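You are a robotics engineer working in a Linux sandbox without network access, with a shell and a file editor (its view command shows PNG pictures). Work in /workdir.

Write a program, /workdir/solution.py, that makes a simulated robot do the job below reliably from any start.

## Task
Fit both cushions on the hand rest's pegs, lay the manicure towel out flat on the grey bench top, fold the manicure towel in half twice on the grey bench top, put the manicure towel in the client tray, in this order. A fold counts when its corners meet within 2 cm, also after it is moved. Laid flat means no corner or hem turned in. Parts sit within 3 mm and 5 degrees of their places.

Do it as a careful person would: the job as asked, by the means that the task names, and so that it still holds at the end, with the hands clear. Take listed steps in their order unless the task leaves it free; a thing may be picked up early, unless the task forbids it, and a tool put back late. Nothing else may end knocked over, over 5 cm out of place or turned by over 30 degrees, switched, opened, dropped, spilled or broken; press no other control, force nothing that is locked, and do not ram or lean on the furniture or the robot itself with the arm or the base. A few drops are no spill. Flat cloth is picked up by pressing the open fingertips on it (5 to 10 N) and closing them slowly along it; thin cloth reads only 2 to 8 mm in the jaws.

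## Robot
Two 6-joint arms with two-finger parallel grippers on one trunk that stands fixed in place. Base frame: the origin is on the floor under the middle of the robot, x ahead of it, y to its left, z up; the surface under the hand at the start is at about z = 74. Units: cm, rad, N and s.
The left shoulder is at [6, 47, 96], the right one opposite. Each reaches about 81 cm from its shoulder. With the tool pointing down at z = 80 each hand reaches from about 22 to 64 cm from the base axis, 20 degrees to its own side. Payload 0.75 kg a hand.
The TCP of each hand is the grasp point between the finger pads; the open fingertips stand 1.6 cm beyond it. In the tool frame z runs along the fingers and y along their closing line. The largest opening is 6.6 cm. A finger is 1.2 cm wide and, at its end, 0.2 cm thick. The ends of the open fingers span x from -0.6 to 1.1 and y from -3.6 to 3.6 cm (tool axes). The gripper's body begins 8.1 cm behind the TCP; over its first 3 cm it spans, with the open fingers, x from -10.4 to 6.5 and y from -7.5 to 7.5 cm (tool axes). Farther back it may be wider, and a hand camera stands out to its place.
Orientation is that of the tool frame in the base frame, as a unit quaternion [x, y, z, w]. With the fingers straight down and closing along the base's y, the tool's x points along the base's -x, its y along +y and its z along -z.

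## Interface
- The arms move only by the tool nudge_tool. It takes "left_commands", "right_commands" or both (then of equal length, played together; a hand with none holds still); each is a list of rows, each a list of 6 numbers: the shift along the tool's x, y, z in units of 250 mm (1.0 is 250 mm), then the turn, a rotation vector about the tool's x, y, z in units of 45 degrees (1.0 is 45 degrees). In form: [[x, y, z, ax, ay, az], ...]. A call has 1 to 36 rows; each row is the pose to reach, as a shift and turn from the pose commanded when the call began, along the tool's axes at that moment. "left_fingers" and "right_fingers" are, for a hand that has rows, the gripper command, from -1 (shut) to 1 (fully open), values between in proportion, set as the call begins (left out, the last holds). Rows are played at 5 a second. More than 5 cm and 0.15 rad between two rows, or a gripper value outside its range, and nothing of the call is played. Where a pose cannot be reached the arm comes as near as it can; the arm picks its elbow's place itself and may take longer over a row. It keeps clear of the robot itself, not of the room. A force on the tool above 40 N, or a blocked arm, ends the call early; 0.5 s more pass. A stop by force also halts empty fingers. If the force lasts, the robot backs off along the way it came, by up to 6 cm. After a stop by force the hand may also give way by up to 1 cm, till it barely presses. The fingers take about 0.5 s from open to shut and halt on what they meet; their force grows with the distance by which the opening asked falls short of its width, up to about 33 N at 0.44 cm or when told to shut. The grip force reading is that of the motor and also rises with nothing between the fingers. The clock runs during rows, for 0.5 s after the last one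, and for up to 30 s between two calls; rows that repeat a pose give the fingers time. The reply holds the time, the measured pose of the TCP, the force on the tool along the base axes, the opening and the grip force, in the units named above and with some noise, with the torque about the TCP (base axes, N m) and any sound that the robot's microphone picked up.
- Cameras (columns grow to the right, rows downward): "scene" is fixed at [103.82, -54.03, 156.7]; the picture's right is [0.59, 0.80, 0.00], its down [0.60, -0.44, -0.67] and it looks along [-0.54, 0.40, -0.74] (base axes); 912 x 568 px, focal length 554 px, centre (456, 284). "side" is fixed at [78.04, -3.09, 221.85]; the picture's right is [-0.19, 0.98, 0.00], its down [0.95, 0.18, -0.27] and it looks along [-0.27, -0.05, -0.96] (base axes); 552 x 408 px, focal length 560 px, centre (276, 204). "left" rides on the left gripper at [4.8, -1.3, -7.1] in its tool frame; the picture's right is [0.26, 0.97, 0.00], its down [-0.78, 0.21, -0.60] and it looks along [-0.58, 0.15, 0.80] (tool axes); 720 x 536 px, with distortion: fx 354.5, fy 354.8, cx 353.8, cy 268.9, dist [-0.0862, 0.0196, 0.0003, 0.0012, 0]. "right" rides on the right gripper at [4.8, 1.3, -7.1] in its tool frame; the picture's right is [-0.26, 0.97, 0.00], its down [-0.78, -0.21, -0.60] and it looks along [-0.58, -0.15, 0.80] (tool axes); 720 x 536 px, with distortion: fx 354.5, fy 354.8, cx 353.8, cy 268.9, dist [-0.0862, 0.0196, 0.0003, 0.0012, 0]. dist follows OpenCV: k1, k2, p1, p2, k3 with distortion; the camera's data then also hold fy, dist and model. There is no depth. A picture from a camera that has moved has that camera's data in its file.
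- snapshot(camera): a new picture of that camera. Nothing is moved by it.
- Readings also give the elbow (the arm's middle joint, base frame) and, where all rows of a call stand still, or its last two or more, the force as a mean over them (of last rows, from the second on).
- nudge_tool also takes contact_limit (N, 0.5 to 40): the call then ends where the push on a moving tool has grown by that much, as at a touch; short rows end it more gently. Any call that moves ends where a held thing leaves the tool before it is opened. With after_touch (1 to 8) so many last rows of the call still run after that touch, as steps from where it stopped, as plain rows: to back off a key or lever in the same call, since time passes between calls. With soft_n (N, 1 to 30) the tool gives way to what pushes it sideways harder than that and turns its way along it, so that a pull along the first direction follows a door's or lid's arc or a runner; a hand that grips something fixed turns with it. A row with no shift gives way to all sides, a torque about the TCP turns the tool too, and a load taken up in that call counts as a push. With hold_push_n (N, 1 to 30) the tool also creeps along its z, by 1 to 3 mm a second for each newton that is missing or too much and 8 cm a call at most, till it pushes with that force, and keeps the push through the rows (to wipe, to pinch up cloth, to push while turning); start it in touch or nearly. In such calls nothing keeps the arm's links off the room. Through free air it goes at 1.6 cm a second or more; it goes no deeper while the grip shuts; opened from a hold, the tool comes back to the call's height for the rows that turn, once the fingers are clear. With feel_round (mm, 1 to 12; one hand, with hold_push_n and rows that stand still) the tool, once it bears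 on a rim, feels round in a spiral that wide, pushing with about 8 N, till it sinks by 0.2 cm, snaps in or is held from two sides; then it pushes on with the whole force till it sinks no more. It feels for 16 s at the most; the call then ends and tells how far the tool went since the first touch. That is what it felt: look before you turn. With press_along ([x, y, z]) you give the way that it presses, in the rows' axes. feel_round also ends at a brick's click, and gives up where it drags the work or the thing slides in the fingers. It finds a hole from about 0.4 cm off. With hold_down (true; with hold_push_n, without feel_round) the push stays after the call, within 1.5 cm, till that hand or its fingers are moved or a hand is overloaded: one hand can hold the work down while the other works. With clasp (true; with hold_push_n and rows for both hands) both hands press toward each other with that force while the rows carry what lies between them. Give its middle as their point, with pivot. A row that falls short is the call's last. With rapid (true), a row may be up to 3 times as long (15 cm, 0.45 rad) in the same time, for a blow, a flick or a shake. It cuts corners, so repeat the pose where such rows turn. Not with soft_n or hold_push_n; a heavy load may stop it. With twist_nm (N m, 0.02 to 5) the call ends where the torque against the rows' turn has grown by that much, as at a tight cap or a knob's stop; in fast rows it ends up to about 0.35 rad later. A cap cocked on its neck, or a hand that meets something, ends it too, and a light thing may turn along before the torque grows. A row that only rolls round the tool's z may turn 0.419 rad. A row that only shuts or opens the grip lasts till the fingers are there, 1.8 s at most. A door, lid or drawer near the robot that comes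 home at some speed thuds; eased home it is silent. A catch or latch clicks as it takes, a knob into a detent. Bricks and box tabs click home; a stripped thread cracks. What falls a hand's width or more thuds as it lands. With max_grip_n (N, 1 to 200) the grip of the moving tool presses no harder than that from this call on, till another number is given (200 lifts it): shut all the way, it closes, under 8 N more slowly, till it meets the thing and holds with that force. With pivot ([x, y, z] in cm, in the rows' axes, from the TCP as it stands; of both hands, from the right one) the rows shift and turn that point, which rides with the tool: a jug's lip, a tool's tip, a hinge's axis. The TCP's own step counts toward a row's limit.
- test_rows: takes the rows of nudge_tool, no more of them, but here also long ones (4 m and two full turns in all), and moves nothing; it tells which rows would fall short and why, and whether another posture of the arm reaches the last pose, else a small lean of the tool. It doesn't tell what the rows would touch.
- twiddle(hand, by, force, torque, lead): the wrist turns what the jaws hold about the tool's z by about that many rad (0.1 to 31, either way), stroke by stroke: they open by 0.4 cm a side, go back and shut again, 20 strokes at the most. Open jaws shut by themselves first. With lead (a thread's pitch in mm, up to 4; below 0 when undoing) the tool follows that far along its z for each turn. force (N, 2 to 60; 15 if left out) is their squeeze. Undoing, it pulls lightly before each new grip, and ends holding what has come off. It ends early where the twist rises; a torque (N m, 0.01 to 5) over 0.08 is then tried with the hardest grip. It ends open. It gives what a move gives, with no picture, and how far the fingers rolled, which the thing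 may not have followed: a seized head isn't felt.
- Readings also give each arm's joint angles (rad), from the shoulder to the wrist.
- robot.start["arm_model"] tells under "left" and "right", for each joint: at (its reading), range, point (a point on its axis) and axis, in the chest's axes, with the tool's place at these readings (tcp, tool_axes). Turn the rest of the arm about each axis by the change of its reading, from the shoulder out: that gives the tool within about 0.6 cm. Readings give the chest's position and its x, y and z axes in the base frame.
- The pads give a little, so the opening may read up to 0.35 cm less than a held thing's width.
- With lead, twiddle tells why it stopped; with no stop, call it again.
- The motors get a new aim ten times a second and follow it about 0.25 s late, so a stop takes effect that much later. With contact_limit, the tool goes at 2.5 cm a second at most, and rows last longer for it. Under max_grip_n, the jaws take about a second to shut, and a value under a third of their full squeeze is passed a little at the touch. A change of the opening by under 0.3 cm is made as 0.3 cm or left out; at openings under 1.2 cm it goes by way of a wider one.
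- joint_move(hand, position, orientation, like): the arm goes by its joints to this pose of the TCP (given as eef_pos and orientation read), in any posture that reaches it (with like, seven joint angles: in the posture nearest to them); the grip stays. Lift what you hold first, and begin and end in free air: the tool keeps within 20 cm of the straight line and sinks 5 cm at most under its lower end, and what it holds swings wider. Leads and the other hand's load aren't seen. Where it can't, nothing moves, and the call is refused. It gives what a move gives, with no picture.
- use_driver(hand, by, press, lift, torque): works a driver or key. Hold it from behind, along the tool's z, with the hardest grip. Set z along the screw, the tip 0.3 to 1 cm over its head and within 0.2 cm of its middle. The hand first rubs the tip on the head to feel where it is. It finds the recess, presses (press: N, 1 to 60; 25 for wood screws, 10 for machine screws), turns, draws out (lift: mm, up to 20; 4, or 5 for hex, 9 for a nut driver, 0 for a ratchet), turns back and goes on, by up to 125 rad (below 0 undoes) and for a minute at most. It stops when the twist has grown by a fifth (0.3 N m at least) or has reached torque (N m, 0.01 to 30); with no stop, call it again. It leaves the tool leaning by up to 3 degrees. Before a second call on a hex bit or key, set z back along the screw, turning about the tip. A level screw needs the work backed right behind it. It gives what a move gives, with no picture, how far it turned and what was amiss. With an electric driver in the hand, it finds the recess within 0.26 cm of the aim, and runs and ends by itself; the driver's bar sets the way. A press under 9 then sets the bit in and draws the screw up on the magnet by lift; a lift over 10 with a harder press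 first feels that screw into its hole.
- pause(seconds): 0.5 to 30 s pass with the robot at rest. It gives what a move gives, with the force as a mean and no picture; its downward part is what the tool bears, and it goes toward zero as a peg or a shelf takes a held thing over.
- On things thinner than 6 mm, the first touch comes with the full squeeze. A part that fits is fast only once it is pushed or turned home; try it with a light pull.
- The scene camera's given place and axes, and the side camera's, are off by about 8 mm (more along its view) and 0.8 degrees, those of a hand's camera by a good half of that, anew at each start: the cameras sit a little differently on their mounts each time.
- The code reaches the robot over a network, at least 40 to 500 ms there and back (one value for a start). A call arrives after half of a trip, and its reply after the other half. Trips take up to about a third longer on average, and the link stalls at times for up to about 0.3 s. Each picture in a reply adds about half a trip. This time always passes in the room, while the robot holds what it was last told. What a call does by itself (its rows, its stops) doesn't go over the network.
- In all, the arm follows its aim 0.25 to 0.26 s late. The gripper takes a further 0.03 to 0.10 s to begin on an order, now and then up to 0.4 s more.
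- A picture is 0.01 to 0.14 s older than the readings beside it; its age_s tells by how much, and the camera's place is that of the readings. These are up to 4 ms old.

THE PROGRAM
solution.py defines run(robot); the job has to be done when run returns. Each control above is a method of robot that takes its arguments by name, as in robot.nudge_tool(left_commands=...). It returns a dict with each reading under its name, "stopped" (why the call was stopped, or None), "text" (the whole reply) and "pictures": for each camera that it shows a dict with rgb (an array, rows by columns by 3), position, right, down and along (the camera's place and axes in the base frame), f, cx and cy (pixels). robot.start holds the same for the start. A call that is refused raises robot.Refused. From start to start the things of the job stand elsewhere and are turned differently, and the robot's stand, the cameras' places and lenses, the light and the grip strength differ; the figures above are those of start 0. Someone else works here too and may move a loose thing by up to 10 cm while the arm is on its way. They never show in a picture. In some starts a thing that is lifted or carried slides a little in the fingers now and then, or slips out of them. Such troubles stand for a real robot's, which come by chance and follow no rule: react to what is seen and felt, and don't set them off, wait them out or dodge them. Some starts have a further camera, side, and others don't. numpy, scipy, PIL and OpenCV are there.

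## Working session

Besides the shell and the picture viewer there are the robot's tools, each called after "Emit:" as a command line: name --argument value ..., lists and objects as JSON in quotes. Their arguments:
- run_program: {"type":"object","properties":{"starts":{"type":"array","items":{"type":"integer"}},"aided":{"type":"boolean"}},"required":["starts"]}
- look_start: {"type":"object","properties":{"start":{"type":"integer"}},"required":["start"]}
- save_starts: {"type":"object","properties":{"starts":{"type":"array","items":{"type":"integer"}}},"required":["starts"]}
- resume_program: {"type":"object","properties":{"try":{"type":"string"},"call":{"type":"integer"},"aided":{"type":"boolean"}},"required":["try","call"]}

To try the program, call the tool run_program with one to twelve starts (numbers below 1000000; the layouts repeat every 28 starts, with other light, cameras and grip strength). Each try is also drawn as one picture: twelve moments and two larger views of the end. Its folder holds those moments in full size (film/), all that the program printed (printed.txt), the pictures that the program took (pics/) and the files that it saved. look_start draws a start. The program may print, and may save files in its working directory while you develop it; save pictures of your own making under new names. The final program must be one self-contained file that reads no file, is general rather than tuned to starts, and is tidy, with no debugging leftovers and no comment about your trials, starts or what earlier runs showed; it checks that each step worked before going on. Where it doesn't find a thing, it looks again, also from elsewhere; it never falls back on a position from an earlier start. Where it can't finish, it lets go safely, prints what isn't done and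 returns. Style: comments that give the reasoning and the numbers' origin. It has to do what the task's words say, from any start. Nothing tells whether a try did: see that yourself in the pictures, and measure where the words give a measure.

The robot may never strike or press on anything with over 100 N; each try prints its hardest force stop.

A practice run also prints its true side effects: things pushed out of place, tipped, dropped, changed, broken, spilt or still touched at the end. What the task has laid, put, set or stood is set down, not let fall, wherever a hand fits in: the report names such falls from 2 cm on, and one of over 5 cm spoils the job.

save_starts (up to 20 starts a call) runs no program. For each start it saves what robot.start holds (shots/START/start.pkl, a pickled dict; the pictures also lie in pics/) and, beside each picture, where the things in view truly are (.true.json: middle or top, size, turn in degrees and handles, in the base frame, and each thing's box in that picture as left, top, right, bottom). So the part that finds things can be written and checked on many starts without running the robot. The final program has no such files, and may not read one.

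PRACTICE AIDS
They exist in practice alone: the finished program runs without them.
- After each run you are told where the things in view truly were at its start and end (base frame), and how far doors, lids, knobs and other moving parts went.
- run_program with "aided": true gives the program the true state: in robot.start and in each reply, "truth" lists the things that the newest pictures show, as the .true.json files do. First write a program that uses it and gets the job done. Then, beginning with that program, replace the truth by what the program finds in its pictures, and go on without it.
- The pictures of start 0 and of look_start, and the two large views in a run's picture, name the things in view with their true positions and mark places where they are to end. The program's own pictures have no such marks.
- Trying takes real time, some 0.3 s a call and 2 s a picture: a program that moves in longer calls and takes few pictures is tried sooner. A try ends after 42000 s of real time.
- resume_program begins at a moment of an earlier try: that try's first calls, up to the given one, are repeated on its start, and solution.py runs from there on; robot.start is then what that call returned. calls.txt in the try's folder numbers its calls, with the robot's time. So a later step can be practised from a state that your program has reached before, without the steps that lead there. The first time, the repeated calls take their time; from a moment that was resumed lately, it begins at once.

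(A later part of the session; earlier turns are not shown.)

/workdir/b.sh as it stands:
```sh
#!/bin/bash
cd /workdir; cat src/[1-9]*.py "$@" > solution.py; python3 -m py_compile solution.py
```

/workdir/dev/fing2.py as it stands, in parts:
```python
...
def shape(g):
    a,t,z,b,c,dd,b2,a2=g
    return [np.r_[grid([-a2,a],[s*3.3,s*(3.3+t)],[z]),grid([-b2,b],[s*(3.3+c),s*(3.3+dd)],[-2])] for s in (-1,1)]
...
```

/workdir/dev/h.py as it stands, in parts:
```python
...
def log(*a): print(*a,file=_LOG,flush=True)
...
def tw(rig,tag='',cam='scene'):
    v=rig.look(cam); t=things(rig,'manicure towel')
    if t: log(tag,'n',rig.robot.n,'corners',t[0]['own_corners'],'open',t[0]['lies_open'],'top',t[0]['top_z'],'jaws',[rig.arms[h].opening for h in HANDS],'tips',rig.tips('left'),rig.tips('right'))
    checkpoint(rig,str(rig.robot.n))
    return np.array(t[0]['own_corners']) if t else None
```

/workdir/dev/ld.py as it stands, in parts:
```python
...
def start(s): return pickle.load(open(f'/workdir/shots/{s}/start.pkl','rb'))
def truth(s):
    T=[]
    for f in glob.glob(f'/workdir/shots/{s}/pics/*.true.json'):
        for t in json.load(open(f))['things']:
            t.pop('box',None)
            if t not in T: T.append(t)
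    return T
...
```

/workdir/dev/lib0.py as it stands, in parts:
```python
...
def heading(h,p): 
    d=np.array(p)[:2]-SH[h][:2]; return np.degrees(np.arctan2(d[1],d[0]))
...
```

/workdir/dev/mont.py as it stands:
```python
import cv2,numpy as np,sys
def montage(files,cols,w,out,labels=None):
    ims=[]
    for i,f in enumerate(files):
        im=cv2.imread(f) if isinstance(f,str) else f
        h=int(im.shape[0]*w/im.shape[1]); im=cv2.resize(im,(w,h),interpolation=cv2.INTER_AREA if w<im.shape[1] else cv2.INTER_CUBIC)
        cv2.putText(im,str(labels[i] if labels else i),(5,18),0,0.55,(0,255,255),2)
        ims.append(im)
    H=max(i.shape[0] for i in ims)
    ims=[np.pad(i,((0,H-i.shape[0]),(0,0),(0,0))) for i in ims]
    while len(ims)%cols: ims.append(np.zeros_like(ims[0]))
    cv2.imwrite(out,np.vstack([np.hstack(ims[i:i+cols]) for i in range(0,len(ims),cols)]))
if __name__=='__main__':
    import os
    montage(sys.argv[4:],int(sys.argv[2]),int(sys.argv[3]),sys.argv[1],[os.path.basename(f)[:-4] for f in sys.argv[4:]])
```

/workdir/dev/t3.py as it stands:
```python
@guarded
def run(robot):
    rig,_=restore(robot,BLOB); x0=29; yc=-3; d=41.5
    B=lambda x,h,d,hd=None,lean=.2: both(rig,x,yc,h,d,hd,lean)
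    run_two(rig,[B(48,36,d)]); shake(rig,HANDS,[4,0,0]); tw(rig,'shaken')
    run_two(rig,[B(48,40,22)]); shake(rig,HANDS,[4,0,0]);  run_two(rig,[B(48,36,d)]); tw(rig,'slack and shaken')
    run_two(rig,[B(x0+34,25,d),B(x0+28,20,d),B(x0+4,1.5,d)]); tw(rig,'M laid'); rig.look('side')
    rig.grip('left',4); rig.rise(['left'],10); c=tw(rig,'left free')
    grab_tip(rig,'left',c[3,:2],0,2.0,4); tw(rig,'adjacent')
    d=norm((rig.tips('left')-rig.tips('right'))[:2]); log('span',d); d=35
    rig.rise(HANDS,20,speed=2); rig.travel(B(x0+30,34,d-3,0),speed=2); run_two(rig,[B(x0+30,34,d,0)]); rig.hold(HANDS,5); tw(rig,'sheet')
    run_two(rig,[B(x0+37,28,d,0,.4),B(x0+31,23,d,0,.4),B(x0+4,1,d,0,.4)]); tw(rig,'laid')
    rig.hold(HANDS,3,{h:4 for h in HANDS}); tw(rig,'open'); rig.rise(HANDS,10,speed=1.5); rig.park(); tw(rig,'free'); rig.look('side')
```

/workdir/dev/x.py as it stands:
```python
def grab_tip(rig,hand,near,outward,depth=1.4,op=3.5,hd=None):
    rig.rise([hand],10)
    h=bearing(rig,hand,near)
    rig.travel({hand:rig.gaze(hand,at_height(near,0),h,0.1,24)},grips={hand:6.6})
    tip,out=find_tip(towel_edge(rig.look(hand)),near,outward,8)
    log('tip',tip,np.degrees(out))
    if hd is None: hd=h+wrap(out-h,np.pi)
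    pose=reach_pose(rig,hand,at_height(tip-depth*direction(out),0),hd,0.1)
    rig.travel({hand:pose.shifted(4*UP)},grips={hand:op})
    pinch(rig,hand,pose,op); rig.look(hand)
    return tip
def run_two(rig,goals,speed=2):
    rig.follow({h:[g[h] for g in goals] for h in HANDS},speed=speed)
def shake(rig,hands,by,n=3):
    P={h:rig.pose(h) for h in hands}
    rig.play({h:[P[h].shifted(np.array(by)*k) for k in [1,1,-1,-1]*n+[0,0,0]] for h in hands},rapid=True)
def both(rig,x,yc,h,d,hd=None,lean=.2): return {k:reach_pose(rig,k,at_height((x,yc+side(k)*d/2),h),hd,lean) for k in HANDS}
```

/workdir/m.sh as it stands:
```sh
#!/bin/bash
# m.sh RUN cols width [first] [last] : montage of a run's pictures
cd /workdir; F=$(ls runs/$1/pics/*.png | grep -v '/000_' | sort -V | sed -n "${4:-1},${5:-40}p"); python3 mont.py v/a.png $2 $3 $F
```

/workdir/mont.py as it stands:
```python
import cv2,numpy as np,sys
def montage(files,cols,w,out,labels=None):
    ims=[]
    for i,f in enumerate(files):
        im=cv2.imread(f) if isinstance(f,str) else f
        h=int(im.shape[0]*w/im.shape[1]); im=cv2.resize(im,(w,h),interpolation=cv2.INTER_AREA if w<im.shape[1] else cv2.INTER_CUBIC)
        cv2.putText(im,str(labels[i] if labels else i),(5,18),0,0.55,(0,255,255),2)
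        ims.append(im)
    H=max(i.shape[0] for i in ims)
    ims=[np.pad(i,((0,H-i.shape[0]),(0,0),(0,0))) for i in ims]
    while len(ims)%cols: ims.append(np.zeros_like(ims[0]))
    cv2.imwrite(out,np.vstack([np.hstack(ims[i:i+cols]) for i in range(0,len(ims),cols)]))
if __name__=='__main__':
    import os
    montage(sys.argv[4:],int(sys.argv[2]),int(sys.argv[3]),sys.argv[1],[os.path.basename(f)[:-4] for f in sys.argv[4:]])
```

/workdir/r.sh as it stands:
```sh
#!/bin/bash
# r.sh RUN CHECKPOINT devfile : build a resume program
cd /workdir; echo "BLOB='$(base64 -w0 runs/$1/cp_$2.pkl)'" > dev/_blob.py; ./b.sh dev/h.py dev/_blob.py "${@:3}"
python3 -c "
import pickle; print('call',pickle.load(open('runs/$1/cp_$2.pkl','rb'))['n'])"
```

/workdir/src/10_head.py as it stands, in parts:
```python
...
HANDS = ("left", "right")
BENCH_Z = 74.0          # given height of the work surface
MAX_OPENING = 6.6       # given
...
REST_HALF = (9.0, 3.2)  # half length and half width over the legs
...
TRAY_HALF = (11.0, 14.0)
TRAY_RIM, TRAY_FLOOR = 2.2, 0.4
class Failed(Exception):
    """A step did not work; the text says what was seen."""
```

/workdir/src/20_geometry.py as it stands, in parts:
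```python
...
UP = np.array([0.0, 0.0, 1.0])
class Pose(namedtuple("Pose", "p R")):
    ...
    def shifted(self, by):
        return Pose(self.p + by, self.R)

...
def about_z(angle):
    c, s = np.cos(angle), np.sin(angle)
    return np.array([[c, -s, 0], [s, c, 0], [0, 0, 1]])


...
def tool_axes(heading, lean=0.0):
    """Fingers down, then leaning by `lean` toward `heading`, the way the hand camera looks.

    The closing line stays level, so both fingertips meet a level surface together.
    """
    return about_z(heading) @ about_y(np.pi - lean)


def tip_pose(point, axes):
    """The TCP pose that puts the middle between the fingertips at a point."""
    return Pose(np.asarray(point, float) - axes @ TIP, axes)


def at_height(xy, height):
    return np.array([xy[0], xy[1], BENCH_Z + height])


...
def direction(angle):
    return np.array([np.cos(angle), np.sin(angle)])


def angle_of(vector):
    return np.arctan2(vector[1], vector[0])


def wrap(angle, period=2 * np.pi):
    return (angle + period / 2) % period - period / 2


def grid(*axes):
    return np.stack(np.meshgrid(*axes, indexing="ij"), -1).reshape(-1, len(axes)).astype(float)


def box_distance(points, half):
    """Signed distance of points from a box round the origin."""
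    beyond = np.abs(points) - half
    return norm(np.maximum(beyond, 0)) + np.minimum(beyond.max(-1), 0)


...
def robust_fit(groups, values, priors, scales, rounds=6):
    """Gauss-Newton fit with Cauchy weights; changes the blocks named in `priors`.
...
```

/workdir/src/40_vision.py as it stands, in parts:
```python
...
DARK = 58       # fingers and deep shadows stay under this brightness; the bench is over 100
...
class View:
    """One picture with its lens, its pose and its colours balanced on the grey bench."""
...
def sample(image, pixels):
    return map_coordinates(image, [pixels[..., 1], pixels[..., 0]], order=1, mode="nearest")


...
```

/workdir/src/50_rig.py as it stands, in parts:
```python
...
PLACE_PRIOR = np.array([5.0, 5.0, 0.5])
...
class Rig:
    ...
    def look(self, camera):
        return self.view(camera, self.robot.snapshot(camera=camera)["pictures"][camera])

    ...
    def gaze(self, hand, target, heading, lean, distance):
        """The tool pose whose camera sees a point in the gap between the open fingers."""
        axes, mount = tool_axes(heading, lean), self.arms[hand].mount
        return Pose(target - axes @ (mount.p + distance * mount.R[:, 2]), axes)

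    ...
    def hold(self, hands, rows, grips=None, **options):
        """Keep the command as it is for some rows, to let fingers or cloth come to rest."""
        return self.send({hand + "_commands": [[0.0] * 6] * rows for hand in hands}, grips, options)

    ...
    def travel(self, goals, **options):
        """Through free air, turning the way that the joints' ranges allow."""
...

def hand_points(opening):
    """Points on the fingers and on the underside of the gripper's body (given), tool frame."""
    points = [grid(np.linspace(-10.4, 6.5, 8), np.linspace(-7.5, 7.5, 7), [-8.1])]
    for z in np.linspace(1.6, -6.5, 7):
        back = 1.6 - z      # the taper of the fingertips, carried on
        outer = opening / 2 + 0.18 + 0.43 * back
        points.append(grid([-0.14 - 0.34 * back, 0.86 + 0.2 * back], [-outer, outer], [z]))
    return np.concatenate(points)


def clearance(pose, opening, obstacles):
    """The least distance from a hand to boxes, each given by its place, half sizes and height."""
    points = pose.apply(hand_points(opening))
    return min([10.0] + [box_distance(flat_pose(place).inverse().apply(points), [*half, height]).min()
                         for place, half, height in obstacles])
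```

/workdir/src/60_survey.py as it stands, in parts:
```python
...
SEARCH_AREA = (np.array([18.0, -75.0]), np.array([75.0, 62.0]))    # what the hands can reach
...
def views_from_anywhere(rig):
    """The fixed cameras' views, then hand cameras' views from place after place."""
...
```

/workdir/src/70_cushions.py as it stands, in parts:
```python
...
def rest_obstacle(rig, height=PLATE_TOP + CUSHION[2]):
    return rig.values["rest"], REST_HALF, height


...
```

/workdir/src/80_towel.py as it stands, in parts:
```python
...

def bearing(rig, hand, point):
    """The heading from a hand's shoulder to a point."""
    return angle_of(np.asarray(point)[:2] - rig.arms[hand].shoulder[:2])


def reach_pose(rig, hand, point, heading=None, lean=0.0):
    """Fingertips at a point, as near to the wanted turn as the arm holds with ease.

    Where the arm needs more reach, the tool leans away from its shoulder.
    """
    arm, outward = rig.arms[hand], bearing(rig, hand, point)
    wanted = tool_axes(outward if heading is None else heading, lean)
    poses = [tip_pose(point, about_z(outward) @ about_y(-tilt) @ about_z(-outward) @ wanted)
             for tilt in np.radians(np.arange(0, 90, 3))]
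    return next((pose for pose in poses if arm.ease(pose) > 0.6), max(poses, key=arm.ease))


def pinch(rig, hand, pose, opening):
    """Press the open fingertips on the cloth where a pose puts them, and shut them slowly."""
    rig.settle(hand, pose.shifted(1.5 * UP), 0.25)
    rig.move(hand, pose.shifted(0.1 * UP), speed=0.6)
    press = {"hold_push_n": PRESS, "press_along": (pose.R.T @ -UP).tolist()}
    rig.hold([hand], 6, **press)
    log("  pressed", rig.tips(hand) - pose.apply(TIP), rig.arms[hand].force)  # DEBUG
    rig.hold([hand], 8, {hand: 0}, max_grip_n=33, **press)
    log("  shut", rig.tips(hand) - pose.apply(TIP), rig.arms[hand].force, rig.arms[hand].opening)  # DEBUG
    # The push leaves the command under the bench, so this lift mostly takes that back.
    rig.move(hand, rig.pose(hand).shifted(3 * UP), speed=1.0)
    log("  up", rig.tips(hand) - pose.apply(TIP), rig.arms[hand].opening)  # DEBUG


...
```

```bash
cd /workdir && cat runs/016_start5/log.txt | cut -c1-250; ./m.sh 016_start5 4 480 2
```

```text
shaken n 199 corners [[48.4, 17.1, 110.9], [44.1, -13.0, 88.6], [45.7, -24.4, 109.5], [41.6, 4.0, 89.1]] open 0.21 top 110.9 jaws [0.15, 0.24] tips [ 47.87  18.04 110.03] [ 47.73 -23.81 109.93]
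slack and shaken n 203 corners [[48.7, 16.9, 111.3], [46.7, -12.9, 88.5], [45.8, -24.0, 110.1], [45.5, 4.4, 88.0]] open 0.15 top 111.5 jaws [0.15, 0.24] tips [ 48.16  17.87 110.43] [ 47.86 -23.42 110.59]
M laid n 205 corners [[33.7, 16.8, 76.8], [54.1, -11.3, 74.1], [31.8, -24.5, 76.3], [49.3, 5.1, 74.1]] open 0.56 top 76.8 jaws [0.15, 0.24] tips [33.44 17.57 75.88] [ 33.8  -23.35  75.88]
left free n 209 corners [[32.3, 20.7, 76.7], [54.0, -11.4, 74.1], [31.6, -24.6, 76.3], [49.3, 5.1, 74.1]] open 0.56 top 76.7 jaws [4.05, 0.24] tips [33.2  17.58 83.7 ] [ 33.66 -23.38  75.78]
tip [52.97  3.02] -7.784164694210238
  pressed [ 0.21 -0.38  1.09] [-3.3  2.8 11. ]
  shut [ 0.13 -0.28  0.66] [-4.1  4.3  9.8] 0.0
  up [-0.25  0.18  1.96] 0.0
adjacent n 219 corners [[33.8, 20.8, 76.7], [53.8, -11.8, 74.1], [31.4, -24.7, 76.3], [49.4, 4.1, 74.1]] open 0.56 top 76.7 jaws [0.0, 0.24] tips [50.74  3.47 75.96] [ 33.48 -23.46  75.56]
span 31.988745930013465
sheet n 224 corners [[46.1, -10.0, 75.8], [57.4, -22.9, 85.9], [56.1, -19.8, 107.8], [62.8, -20.6, 76.3]] open 0.13 top 109.3 jaws [0.0, 0.24] tips [ 58.97  14.56 108.32] [ 58.92 -20.41 108.05]
laid n 226 corners [[45.8, -7.6, 75.9], [57.5, -22.8, 74.4], [31.1, -20.0, 75.1], [61.6, -20.6, 74.1]] open 0.3 top 80.5 jaws [0.0, 0.24] tips [33.66 14.2  75.38] [ 33.76 -20.53  75.26]
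open n 228 corners [[45.8, -7.6, 75.9], [57.4, -22.8, 74.4], [32.3, -20.4, 74.1], [61.6, -20.6, 74.1]] open 0.31 top 80.4 jaws [4.0, 4.05] tips [33.66 14.19 75.37] [ 33.77 -20.48  75.25]
free n 232 corners [[45.8, -7.6, 75.9], [57.4, -22.8, 74.4], [32.3, -20.4, 74.1], [61.6, -20.6, 74.1]] open 0.31 top 80.4 jaws [6.6, 6.6] tips [30.01 35.93 98.17] [ 29.89 -35.95  98.11]
```

View /workdir/v/a.png

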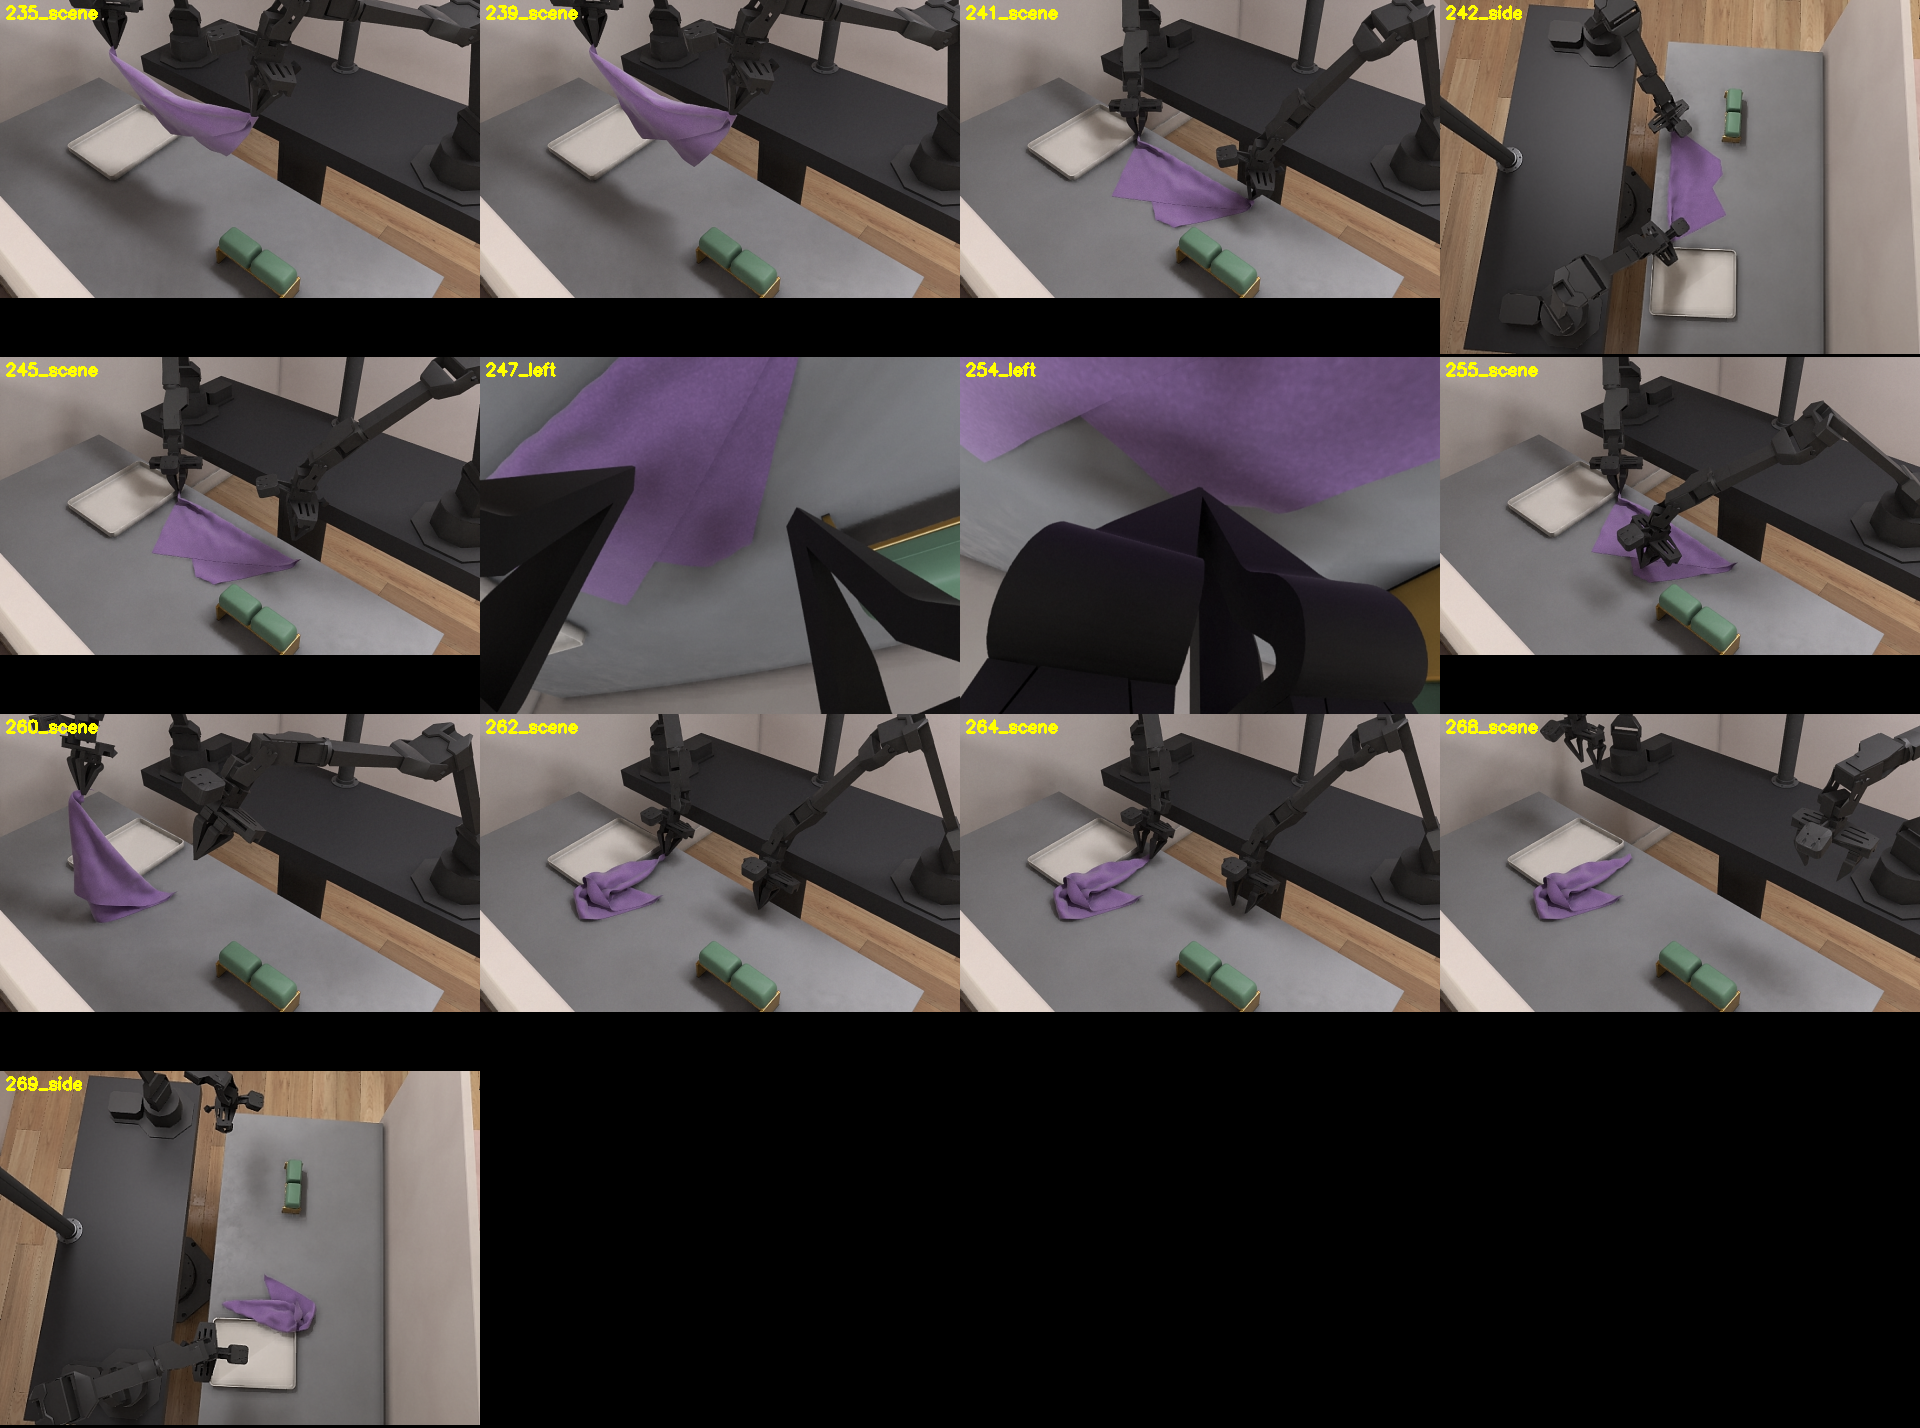

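```bash
cd /workdir && python3 - <<'E'
p='src/80_towel.py'; s=open(p).read()
s=s.replace('''def pinch(rig''','''def level_pose(rig, hand, point, heading, lean=0.1, opening=4.0, obstacles=(), period=np.pi):
    """Fingertips at a point with the closing line level, turned as near as may be to a heading."""
    arm, outward = rig.arms[hand], bearing(rig, hand, point)
    best = (-np.inf, None)
    for turn in np.radians(np.arange(-110, 111, 5)):
        off = abs(wrap(outward + turn - heading, period))
        for tilt in np.radians(np.arange(-20, 56, 5)):
            score = -1.2 * off - abs(tilt - lean) - 0.1 * abs(turn)
            if score < best[0]:
                continue
            pose = tip_pose(point, tool_axes(outward + turn, tilt))
            ease = min(arm.ease(pose), arm.ease(pose.shifted(4 * UP)))
            score -= 2 * max(0.7 - ease, 0) + 9 * (ease < 0)
            if score > best[0]:
                score -= 1.5 * max(1.0 - clearance(pose, opening, obstacles), 0)
                best = max(best, (score, pose), key=lambda option: option[0])
    if arm.ease(best[1]) < 0:
        raise Failed("the towel is out of reach")
    return best[1]


def pinch(rig''')
open(p,'w').write(s)
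p='dev/x.py'; s=open(p).read()
s=s.replace("""    if hd is None: hd=h+wrap(out-h,np.pi)
    pose=reach_pose(rig,hand,at_height(tip-depth*direction(out),0),hd,0.1)
""","""    pose=level_pose(rig,hand,at_height(tip-depth*direction(out),0),out if hd is None else hd,0.1,op,[rest_obstacle(rig)])
    log('pose',np.degrees(angle_of(pose.R[:,1]))-90,np.degrees(np.arccos(-pose.R[2,2])))
""")
open(p,'w').write(s)
p='dev/t3.py'; s=open(p).read()
a=s.index("    run_two(rig,[B(48,36,d)]); shake"); b=s.index("tw(rig,'M laid')")
s=s[:a]+"    run_two(rig,[B(x0+37,27,d)]); rig.hold(HANDS,3); run_two(rig,[B(x0+36,24,d),B(x0+24,20,d),B(x0+4,1.5,d)],3.2); "+s[b:]
s=s.replace("run_two(rig,[B(x0+37,28,d,0,.4),B(x0+31,23,d,0,.4),B(x0+4,1,d,0,.4)])","run_two(rig,[B(x0+39,30,d,0,.4)]); rig.hold(HANDS,3); run_two(rig,[B(x0+38,27,d,0,.4),B(x0+27,23,d,0,.4),B(x0+4,1,d,0,.4)],3.2)")
open(p,'w').write(s)
E
./r.sh 016_start5 203 dev/x.py dev/t3.py
```

```text
call 203
```

Emit:
resume_program --try "016_start5" --call 203 --aided true

```text
start 5: the program ran to its end; ended at 350 s after 35 calls; force stops 0; side effects: none; picture: runs/017_start5/film.png
truly, at the start (base frame, cm): cushion middle [39.5, 39.2, 75.8], turned 127.0 degrees; cushion middle [43.4, 11.7, 75.8], turned -27.0 degrees; manicure towel middle [51.1, -9.8, 76.1], its own corners [[51.1, 1.2, 74.1], [40.4, -8.0, 74.5], [57.4, -20.4, 74.1], [57.5, -4.6, 75.6]], 27% lying open; grey bench top top [58.0, -10.0, 74.0], turned -90.0 degrees; tray top [44.2, -34.8, 74.4], turned -88.0 degrees; hand rest middle [54.0, 24.5, 77.1], turned -90.0 degrees; client tray middle [44.2, -34.8, 75.1], turned -88.0 degrees
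truly, at the end (base frame, cm): cushion middle [54.2, 28.9, 80.8], turned -90.0 degrees; cushion middle [54.2, 20.0, 80.8], turned -90.0 degrees; manicure towel middle [35.7, 1.3, 74.7], its own corners [[50.9, 15.0, 74.1], [44.6, 2.3, 74.1], [35.1, -19.8, 74.1], [35.0, 16.7, 74.6]], 42% lying open; grey bench top top [58.0, -10.0, 74.0], turned -90.0 degrees; tray top [44.2, -34.9, 74.4], turned -88.0 degrees; client tray middle [44.2, -34.9, 75.1], turned -88.0 degrees; hand rest middle [54.2, 24.5, 77.1], turned -90.0 degrees
   [232] right hand out of reach, approached as far as the arm can
```

```bash
cd /workdir && cat runs/017_start5/log.txt | cut -c1-250; ./m.sh 017_start5 4 480 2
```

```text
M laid n 207 corners [[34.0, 16.8, 76.6], [54.1, -11.7, 74.1], [31.9, -24.9, 76.1], [54.0, 5.8, 74.2]] open 0.57 top 76.9 jaws [0.15, 0.24] tips [33.75 17.63 75.72] [ 33.82 -23.81  76.07]
left free n 211 corners [[32.5, 20.4, 76.6], [54.1, -11.8, 74.1], [31.9, -24.9, 76.1], [54.0, 5.8, 74.2]] open 0.57 top 76.9 jaws [4.05, 0.24] tips [33.52 17.8  83.62] [ 33.78 -23.78  76.03]
tip [54.72  5.55] 9.508725987186532
pose -11.789831324228814 40.000000000000014
  pressed [ 0.23 -0.24  0.75] [-7.4  7.1 10. ]
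  shut [ 0.17 -0.46  0.73] [-7.   6.8  9.8] 0.22
  up [-0.26 -0.21  2.13] 0.22
adjacent n 222 corners [[34.7, 20.7, 76.7], [54.1, -12.0, 74.1], [31.7, -24.9, 76.2], [53.0, 5.8, 75.6]] open 0.53 top 76.9 jaws [0.22, 0.24] tips [52.49  5.01 76.13] [ 33.71 -23.76  75.97]
span 34.35228804661522
sheet n 227 corners [[53.7, 15.0, 85.4], [59.8, 0.8, 96.7], [56.1, -18.8, 107.4], [59.1, 14.3, 107.6]] open 0.17 top 109.5 jaws [0.22, 0.26] tips [ 58.57  13.68 108.36] [ 58.55 -19.41 108.1 ]
laid n 231 corners [[51.2, 14.6, 74.1], [45.8, 0.8, 74.1], [32.4, -19.1, 74.9], [34.8, 15.6, 75.1]] open 0.36 top 79.1 jaws [0.22, 0.46] tips [34.41 14.44 75.91] [ 34.46 -19.82  75.67]
open n 233 corners [[50.9, 15.0, 74.1], [44.9, 2.2, 74.1], [33.6, -18.8, 74.1], [35.0, 16.7, 74.6]] open 0.39 top 78.8 jaws [4.0, 4.05] tips [34.38 15.7  75.23] [ 34.15 -19.33  75.69]
free n 237 corners [[50.9, 15.0, 74.1], [44.6, 2.3, 74.1], [35.1, -19.8, 74.1], [35.0, 16.7, 74.6]] open 0.42 top 77.1 jaws [6.6, 6.6] tips [30.2  35.77 98.26] [ 29.9  -35.87  98.25]
```

View /workdir/v/a.png

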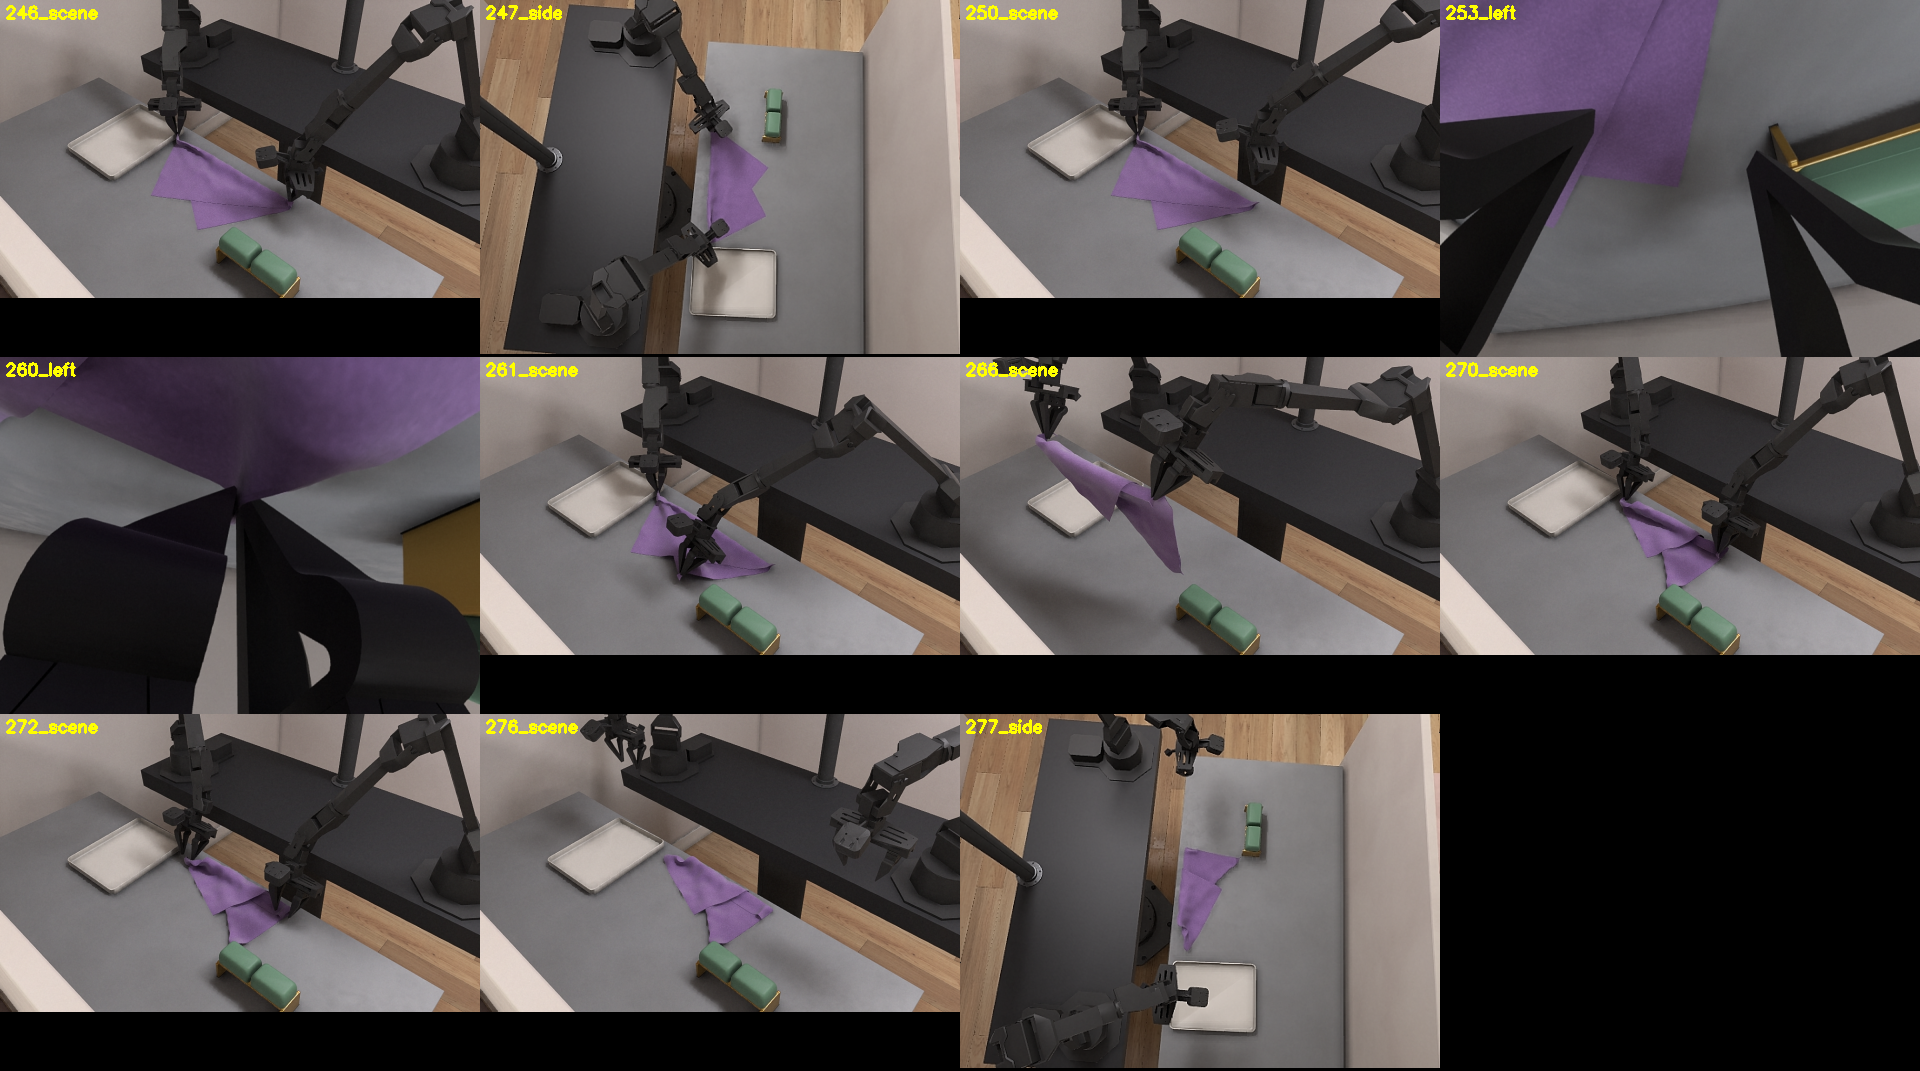

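```bash
cd /workdir && cat > dev/b2.py <<'E'
from ld import *
def rect(half,n=12):
    c=np.array([[1,1],[-1,1],[-1,-1],[1,-1],[1,1]])*half
    return np.concatenate([np.linspace(a,b,n,endpoint=False) for a,b in zip(c,c[1:])])
def rot(p,a): return p@about_z(a)[:2,:2].T
for s in range(28):
    T={t['name']:t for t in truth(s)}
    r=T['hand rest']; t=T.get('client tray') or T['tray']; tc=np.array(t.get('centre',t.get('top'))[:2]); x0=r['centre'][0]-25
    obs=np.r_[rot(rect(REST_HALF,20),np.radians(r['yaw']))+r['centre'][:2],rot(rect(TRAY_HALF,40),np.radians(t['yaw']))+tc]
    out=[]
    for yaws in ([0],np.arange(-25,26,2.5)):
        best=(-9,)
        for a in np.radians(yaws):
            dx=13*np.cos(a)+19*abs(np.sin(a))
            for x in max(x0+1.5,23)+dx+np.arange(0,5):
                for y in np.arange(-20,8,.25):
                    c=box_distance(rot(obs-[x,y],-a),np.array([13,19])).min()
                    best=max(best,(round(min(c,3)-.01*(x-dx)+.01*x0,2),round(x,1),y,round(np.degrees(a))))
        out.append(best)
    print(s,'x0',x0,'rest y',r['centre'][1],'tray',tc,t['yaw'],*[np.array(o) for o in out])
E
python3 dev/b2.py
```

```text
0 x0 34.0 rest y 24.5 tray [ 50.3 -44. ] -98.0 [ 2.98 48.5  -6.5   0.  ] [  2.98  54.8   -8.   -22.  ]
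1 x0 24.0 rest y 19.5 tray [ 53.2 -54.3] -70.0 [  2.99  38.5  -11.5    0.  ] [  2.99  45.3  -13.75 -25.  ]
2 x0 29.0 rest y 24.5 tray [ 59.  -42.1] -92.0 [ 2.98 44.5  -6.5   0.  ] [  2.98  48.3   -6.5  -12.  ]
3 x0 24.0 rest y 19.5 tray [ 47.4 -48.6] -72.0 [  2.99  38.5  -11.5    0.  ] [  2.99  43.6  -14.75  18.  ]
4 x0 29.0 rest y 14.5 tray [ 48.9 -59.7] -74.0 [  2.98  44.5  -16.5    0.  ] [  2.98  51.3  -19.25 -25.  ]
5 x0 29.0 rest y 24.5 tray [ 44.2 -34.8] -88.0 [ 0.35 43.5  -4.    0.  ] [ 0.35 43.5  -4.    0.  ]
6 x0 29.0 rest y 29.5 tray [ 58.2 -34.3] -63.0 [ 2.48 43.5  -1.    0.  ] [ 2.48 43.5  -1.    0.  ]
7 x0 19.0 rest y 24.5 tray [ 48.5 -47.3] -93.0 [ 2.96 36.   -6.5   0.  ] [  2.96  42.8   -9.75 -25.  ]
8 x0 24.0 rest y 29.5 tray [ 52.7 -36.5] -105.0 [ 2.24 38.5  -0.75  0.  ] [ 2.4 40.9 -0.5 -7. ]
9 x0 19.0 rest y 24.5 tray [ 45.5 -39.9] -100.0 [ 1.96 36.   -5.5   0.  ] [  2.31  41.1   -6.25 -10.  ]
10 x0 24.0 rest y 29.5 tray [ 51.6 -31.2] -94.0 [ 0.74 38.5   0.75  0.  ] [ 1.   39.3   0.75 -2.  ]
11 x0 24.0 rest y 29.5 tray [ 43.2 -33.8] -81.0 [ 1.81 38.5  -0.5   0.  ] [ 1.81 38.5  -0.5   0.  ]
12 x0 24.0 rest y 29.5 tray [ 46.4 -34.3] -103.0 [ 1.42 38.5   0.    0.  ] [  2.07  46.3   -1.25 -12.  ]
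13 x0 29.0 rest y 24.5 tray [ 49.7 -41.4] -85.0 [ 2.98 44.5  -6.5   0.  ] [ 2.98 46.1  -6.25 -5.  ]
14 x0 14.0 rest y 29.5 tray [ 41.3 -44.5] -80.0 [ 2.91 36.   -1.5   0.  ] [ 2.91 42.8  -3.5  25.  ]
15 x0 29.0 rest y 19.5 tray [ 50.9 -52.1] -99.0 [  2.98  44.5  -11.5    0.  ] [  2.98  51.3  -14.25 -25.  ]
16 x0 24.0 rest y 29.5 tray [ 52.5 -40.5] -99.0 [ 2.99 38.5  -1.5   0.  ] [  2.99  44.8   -3.   -22.  ]
17 x0 29.0 rest y 24.5 tray [ 48.6 -38.6] -101.0 [ 1.24 43.5  -4.75  0.  ] [  2.16  47.6   -5.5  -10.  ]
18 x0 29.0 rest y 24.5 tray [ 46.7 -46.9] -72.0 [ 2.98 44.5  -6.5   0.  ] [  2.98  50.2  -10.    20.  ]
19 x0 24.0 rest y 24.5 tray [ 51.6 -36.5] -88.0 [ 1.48 38.5  -5.    0.  ] [ 1.48 38.5  -5.    0.  ]
20 x0 24.0 rest y 24.5 tray [ 53.7 -35.9] -86.0 [ 1.23 38.5  -4.75  0.  ] [ 1.23 38.5  -4.75  0.  ]
21 x0 29.0 rest y 24.5 tray [ 52.5 -45.1] -105.0 [ 2.98 44.5  -6.5   0.  ] [  2.98  50.8   -8.5  -22.  ]
22 x0 24.0 rest y 19.5 tray [ 47.6 -45.9] -100.0 [  2.49  38.5  -11.     0.  ] [  2.99  41.6  -11.25 -10.  ]
23 x0 24.0 rest y 19.5 tray [ 44.7 -44.3] -84.0 [  2.49  38.5  -11.     0.  ] [  2.49  38.5  -11.     0.  ]
24 x0 24.0 rest y 29.5 tray [ 48.4 -40. ] -74.0 [ 2.99 38.5  -1.5   0.  ] [ 2.99 44.8  -5.25 22.  ]
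25 x0 24.0 rest y 29.5 tray [ 46.9 -34.2] -62.0 [ 0.74 38.5   0.75  0.  ] [ 0.74 38.5   0.75  0.  ]
26 x0 29.0 rest y 14.5 tray [ 48.4 -59.8] -69.0 [  2.98  44.5  -16.5    0.  ] [  2.98  51.3  -19.25 -25.  ]
27 x0 24.0 rest y 19.5 tray [ 39.4 -40.9] -87.0 [ 0.74 38.5  -9.25  0.  ] [ 0.77 43.3  -9.75  2.  ]
```

```bash
cd /workdir && cat > src/75_room.py <<'E'
# ---------------------------------------------------------------- the tray and the free space

def rectangle(half, count):
    """Points along the four sides of a rectangle, short of its corners, and their outward normals."""
    normals = np.array([[1.0, 0], [0, 1], [-1, 0], [0, -1]])[:, None]
    along = np.linspace(-0.8, 0.8, count)[:, None] * normals[..., ::-1]
    return (normals + along) * half, normals + 0 * along


def placed(place, points):
    """Points of a thing's own plan, put where it stands."""
    return points @ about_z(place[2])[:2, :2].T + place[:2]


def unplaced(place, points):
    return (points - place[:2]) @ about_z(place[2])[:2, :2]


def light_at(view, points, height):
    """The log brightness at places over the bench; nan where they are hidden or out of view."""
    heights = np.full(points.shape[:-1] + (1,), BENCH_Z + height)
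    pixels, seen = view.pixels(np.concatenate([points, heights], -1))
    light = sample(view.brightness, pixels)
    return np.where(seen & (light > DARK), np.log(light + 1), np.nan)


def spot_tray(view):
    """The place where a rectangle of the tray's size is brighter inside on all sides, or None."""
    low, high = SEARCH_AREA[0] - 20, SEARCH_AREA[1] + 20
    xs, ys = np.arange(low[0], high[0], 0.5), np.arange(low[1], high[1], 0.5)
    light = light_at(view, grid(xs, ys).reshape(len(xs), len(ys), 2), TRAY_RIM / 2)
    middles = grid(*[np.arange(a, b) for a, b in zip(*SEARCH_AREA)])
    rim, outward = rectangle(TRAY_HALF, 7)
    best = (0.3, None)  # the tray's inside is some 40 % brighter than the bench
    for yaw in np.radians(np.arange(0, 180, 6)):
        cells = [2 * (middles[:, None, None] + placed([0, 0, yaw], rim + by * outward) - low) + 0.5
                 for by in (-2.2, 1.5)]
        inside, outside = (light[tuple(np.moveaxis(c.astype(int), -1, 0))] for c in cells)
        sides = np.nan_to_num(np.clip(inside - outside, -0.4, 0.4)).mean(-1)
        scores = sides.mean(-1) + sides.min(-1)
        if scores.max() > best[0]:
            best = (scores.max(), np.r_[middles[scores.argmax()], yaw])
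    return best[1]


def measure_tray(view, place):
    """The tray's place by its rim, seen from over it; None if the rim is not near `place`."""
    rim, outward = (a.reshape(-1, 2) for a in rectangle(TRAY_HALF, 25))
    values = {"tray": np.array(place)}
    for reach in (3.0, 1.2, 0.8):
        steps = np.arange(-reach, reach, 0.1)
        points = placed(values["tray"], rim[:, None] + steps[:, None] * outward[:, None])
        light = light_at(view, points, TRAY_RIM)
        fall = np.nan_to_num(light[:, :-4] - light[:, 4:])
        edge = points[np.arange(len(rim)), fall.argmax(1) + 2][fall.max(1) > 0.15]
        if len(edge) < 35:
            return None

        def misfit(values, scale):
            return box_distance(unplaced(values["tray"], edge), TRAY_HALF)
        robust_fit([(["tray"], misfit)], values, {"tray": (place, PLACE_PRIOR)}, (reach / 2, 0.2))
    log("tray", values["tray"], len(edge), np.percentile(np.abs(misfit(values, 1)), [50, 75]))  # DEBUG
    return values["tray"] if np.median(np.abs(misfit(values, 1))) < 0.4 else None


def find_tray(rig):
    """Spot the tray, then measure it with the right hand's camera."""
    for view in views_from_anywhere(rig):
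        place = spot_tray(view)
        if place is None:
            continue
        middle = at_height(place, 0)
        rig.rise(["right"], 14)
        poses = (rig.gaze("right", middle + np.r_[ahead * direction(heading), 0], heading, lean, 40)
                 for ahead, lean in ((8, -0.25), (8, -0.1), (4, 0.05), (0, 0.2))
                 for heading in [bearing(rig, "right", middle)])
        pose = max(poses, key=lambda pose: min(rig.arms["right"].ease(pose), 0.5) - (pose.p[0] < 22))
        rig.travel({"right": pose}, grips={"right": MAX_OPENING})
        place = measure_tray(rig.look("right"), place)
        if place is not None:
            return place
    raise Failed("the tray is not to be seen")


def find_bench_edge(rig):
    """x of the bench's near edge: where the floor, or the robot, gives way to plain grey."""
    xs, ys = np.arange(8, 50, 0.25), np.arange(-30, 31, 2)
    for view in views_from_anywhere(rig):
        pixels, seen = view.pixels(grid(xs, ys, [BENCH_Z]))
        red, blue, light = (sample(a, pixels) for a in (view.red, view.blue, view.brightness))
        grey = seen & (np.abs(red) < 0.06) & (np.abs(blue) < 0.09) & (light > DARK)
        grey &= light > 0.65 * np.median(light[grey]) if grey.any() else False
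        grey, seen = (a.reshape(len(xs), len(ys)) for a in (grey, seen))
        step = np.where(grey, 1, -1.0 * seen).mean(1)
        rise = np.correlate(step, np.repeat([-1, 1], 12) / 24, "valid")
        if rise.max() > 0.35:
            return xs[rise.argmax() + 12]
    raise Failed("the bench's edge is not to be seen")


E
python3 - <<'E'
p='/workdir/src/80_towel.py'; s=open(p).read()
b=s[s.index("def bearing("):s.index("def reach_pose(")]
s=s.replace(b,""); open(p,'w').write(s)
p='/workdir/src/50_rig.py'; s=open(p).read()
s=s.replace("def hand_points(",b+"def hand_points("); open(p,'w').write(s)
E
cat > dev/b3.py <<'E'
from ld import *
import ld
for s in range(40):
    T={t['name']:t for t in truth(s)}
    r=T['hand rest']; t=T.get('client tray') or T['tray']; tc=np.array(t.get('centre',t.get('top'))[:2]); x0=r['centre'][0]-25
    out=[]
    for cam in ('scene','side'):
        P=start(s)['pictures']
        if cam not in P: continue
        v=View(cam,P[cam]); t0=time.time(); p=spot_tray(v)
        ld.views_from_anywhere=lambda rig:[v]
        try: e=find_bench_edge(None)-x0
        except Failed: e=None
        out+=[None if p is None else np.r_[p[:2]-tc,np.degrees(wrap(p[2]-np.radians(t['yaw']),np.pi))].round(1),e]
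    print(s,*out,'%.1f'%(time.time()-t0),end=' | ' if s%2==0 else '\n')
E
python3 dev/b3.py
```

```text
0 [ 0.7 -2.   2. ] -1.5 [ 0.7 -2.  -4. ] -0.5 0.3 | 1 [ 0.8 -4.7  4. ] -1.25 [-0.2 -0.7 -2. ] -2.0 0.3
2 [ 1.  -0.9  2. ] 0.0 [ 0.   0.1 -4. ] -1.5 0.3 | 3 [ 2.6 -2.4  0. ] 2.0 [ 0.6 -1.4  0. ] -1.25 0.3
4 [ 0.1 -0.3  2. ] -1.25 [ 1.1 -0.3  2. ] -0.75 0.3 | 5 [-2.2  1.8  4. ] -3.5 [-0.2 -1.2 -2. ] -0.75 0.3
6 None -1.0 [-0.2 -2.7 -3. ] -1.5 0.3 | 7 [ 0.5 -0.7 -3. ] 1.0 [ 0.5 -2.7  3. ] 0.25 0.3
8 [ 1.3 -2.5 -3. ] -0.5 [ 1.3 -0.5 -3. ] -0.5 0.3 | 9 [-11.5   0.9  22. ] 1.0 [-0.5 -1.1 -2. ] 0.5 0.3
10 [ 0.4 -0.8 -2. ] -2.25 [ 1.4 -0.8 -2. ] -1.0 0.3 | 11 [ 0.8 -3.2 -3. ] -1.25 [ 0.8 -1.2 -3. ] -0.75 0.3
12 [ 0.6 -0.7  1. ] -0.75 [-1.4  0.3  1. ] -2.25 0.3 | 13 [ 0.3 -3.6  1. ] -0.75 [-0.7  0.4  1. ] -2.0 0.3
14 [ 0.7 -0.5 -4. ] 6.0 [-0.3 -0.5  2. ] 6.0 0.3 | 15 [ 2.1 -4.9 -3. ] 1.0 [ 0.1 -1.9  3. ] -1.5 0.3
16 [ 0.5 -3.5  3. ] -1.5 [ 1.5 -0.5  3. ] 0.0 0.3 | 17 [-0.6  1.6  5. ] -1.25 [-0.6 -1.4 -1. ] -1.75 0.3
18 [ 0.3 -1.1  0. ] -1.0 [ 1.3 -1.1  0. ] -0.5 0.3 | 19 [ 0.4 -1.5 -2. ] -1.0 [1.4 0.5 4. ] 0.0 0.3
20 [ 0.3 -1.1  2. ] -0.5 [ 1.3 -1.1  2. ] -0.5 0.3 | 21 [ 0.5  1.1 -3. ] -1.75 [ 1.5 -0.9 -3. ] -0.5 0.3
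22 [  0.4  -2.1 -74. ] 0.75 [ 0.4 -1.1 -8. ] -0.25 0.3 | 23 [-0.7 -2.7 -6. ] -2.25 [-1.7  0.3  0. ] -2.5 0.3
24 [ 0.6  1.  -4. ] -1.25 [-0.4  0.   2. ] -2.0 0.3 | 25 [-0.9 -0.8  2. ] -2.75 [ 0.1 -0.8  2. ] -0.25 0.3
26 [-0.4  1.8 -3. ] -1.0 [-0.4 -0.2 -3. ] -1.75 0.3 | 27 [ 1.6 -0.1  3. ] -0.5 [-0.4 -1.1 15. ] -2.0 0.3
28 [0.7 1.  2. ] -0.75 [ 1.7 -3.   2. ] 0.0 0.3 | 29 [-2.2 -1.7  4. ] -3.25 [ 0.8 -0.7  4. ] -1.25 0.3
30 [ 2.  -1.9  2. ] -0.5 [ 1.  -0.9  2. ] 0.0 0.3 | 31 [-0.4 -0.4  0. ] -0.75 [-0.4 -0.4  0. ] -1.25 0.3
32 [ 1.1 -2.3  2. ] -2.0 [-0.9 -1.3  2. ] -1.5 0.3 | 33 [-0.2 -0.2 -2. ] -1.75 [-0.2 -1.2 -2. ] -2.5 0.3
34 [ 1.8  1.3 21. ] 0.75 [ 0.8 -0.7  3. ] -1.0 0.3 | 35 [-0.5 -3.7  3. ] -0.25 [ 0.5  0.3 -3. ] 1.25 0.3
36 [ 2.2 -0.5 -3. ] 1.25 [-0.8 -0.5 -3. ] -1.75 0.3 | 37 [ 1.5  1.9 10. ] 2.5 [ 1.5 -1.1 -2. ] 2.0 0.3
38 [ 1.4 -1.8 -8. ] -1.25 [-1.6  0.2 -2. ] -3.25 0.3 | 39 [-0.2 -0.2  3. ] -1.5 [ 0.8 -0.2 -3. ] 0.0 0.3
```

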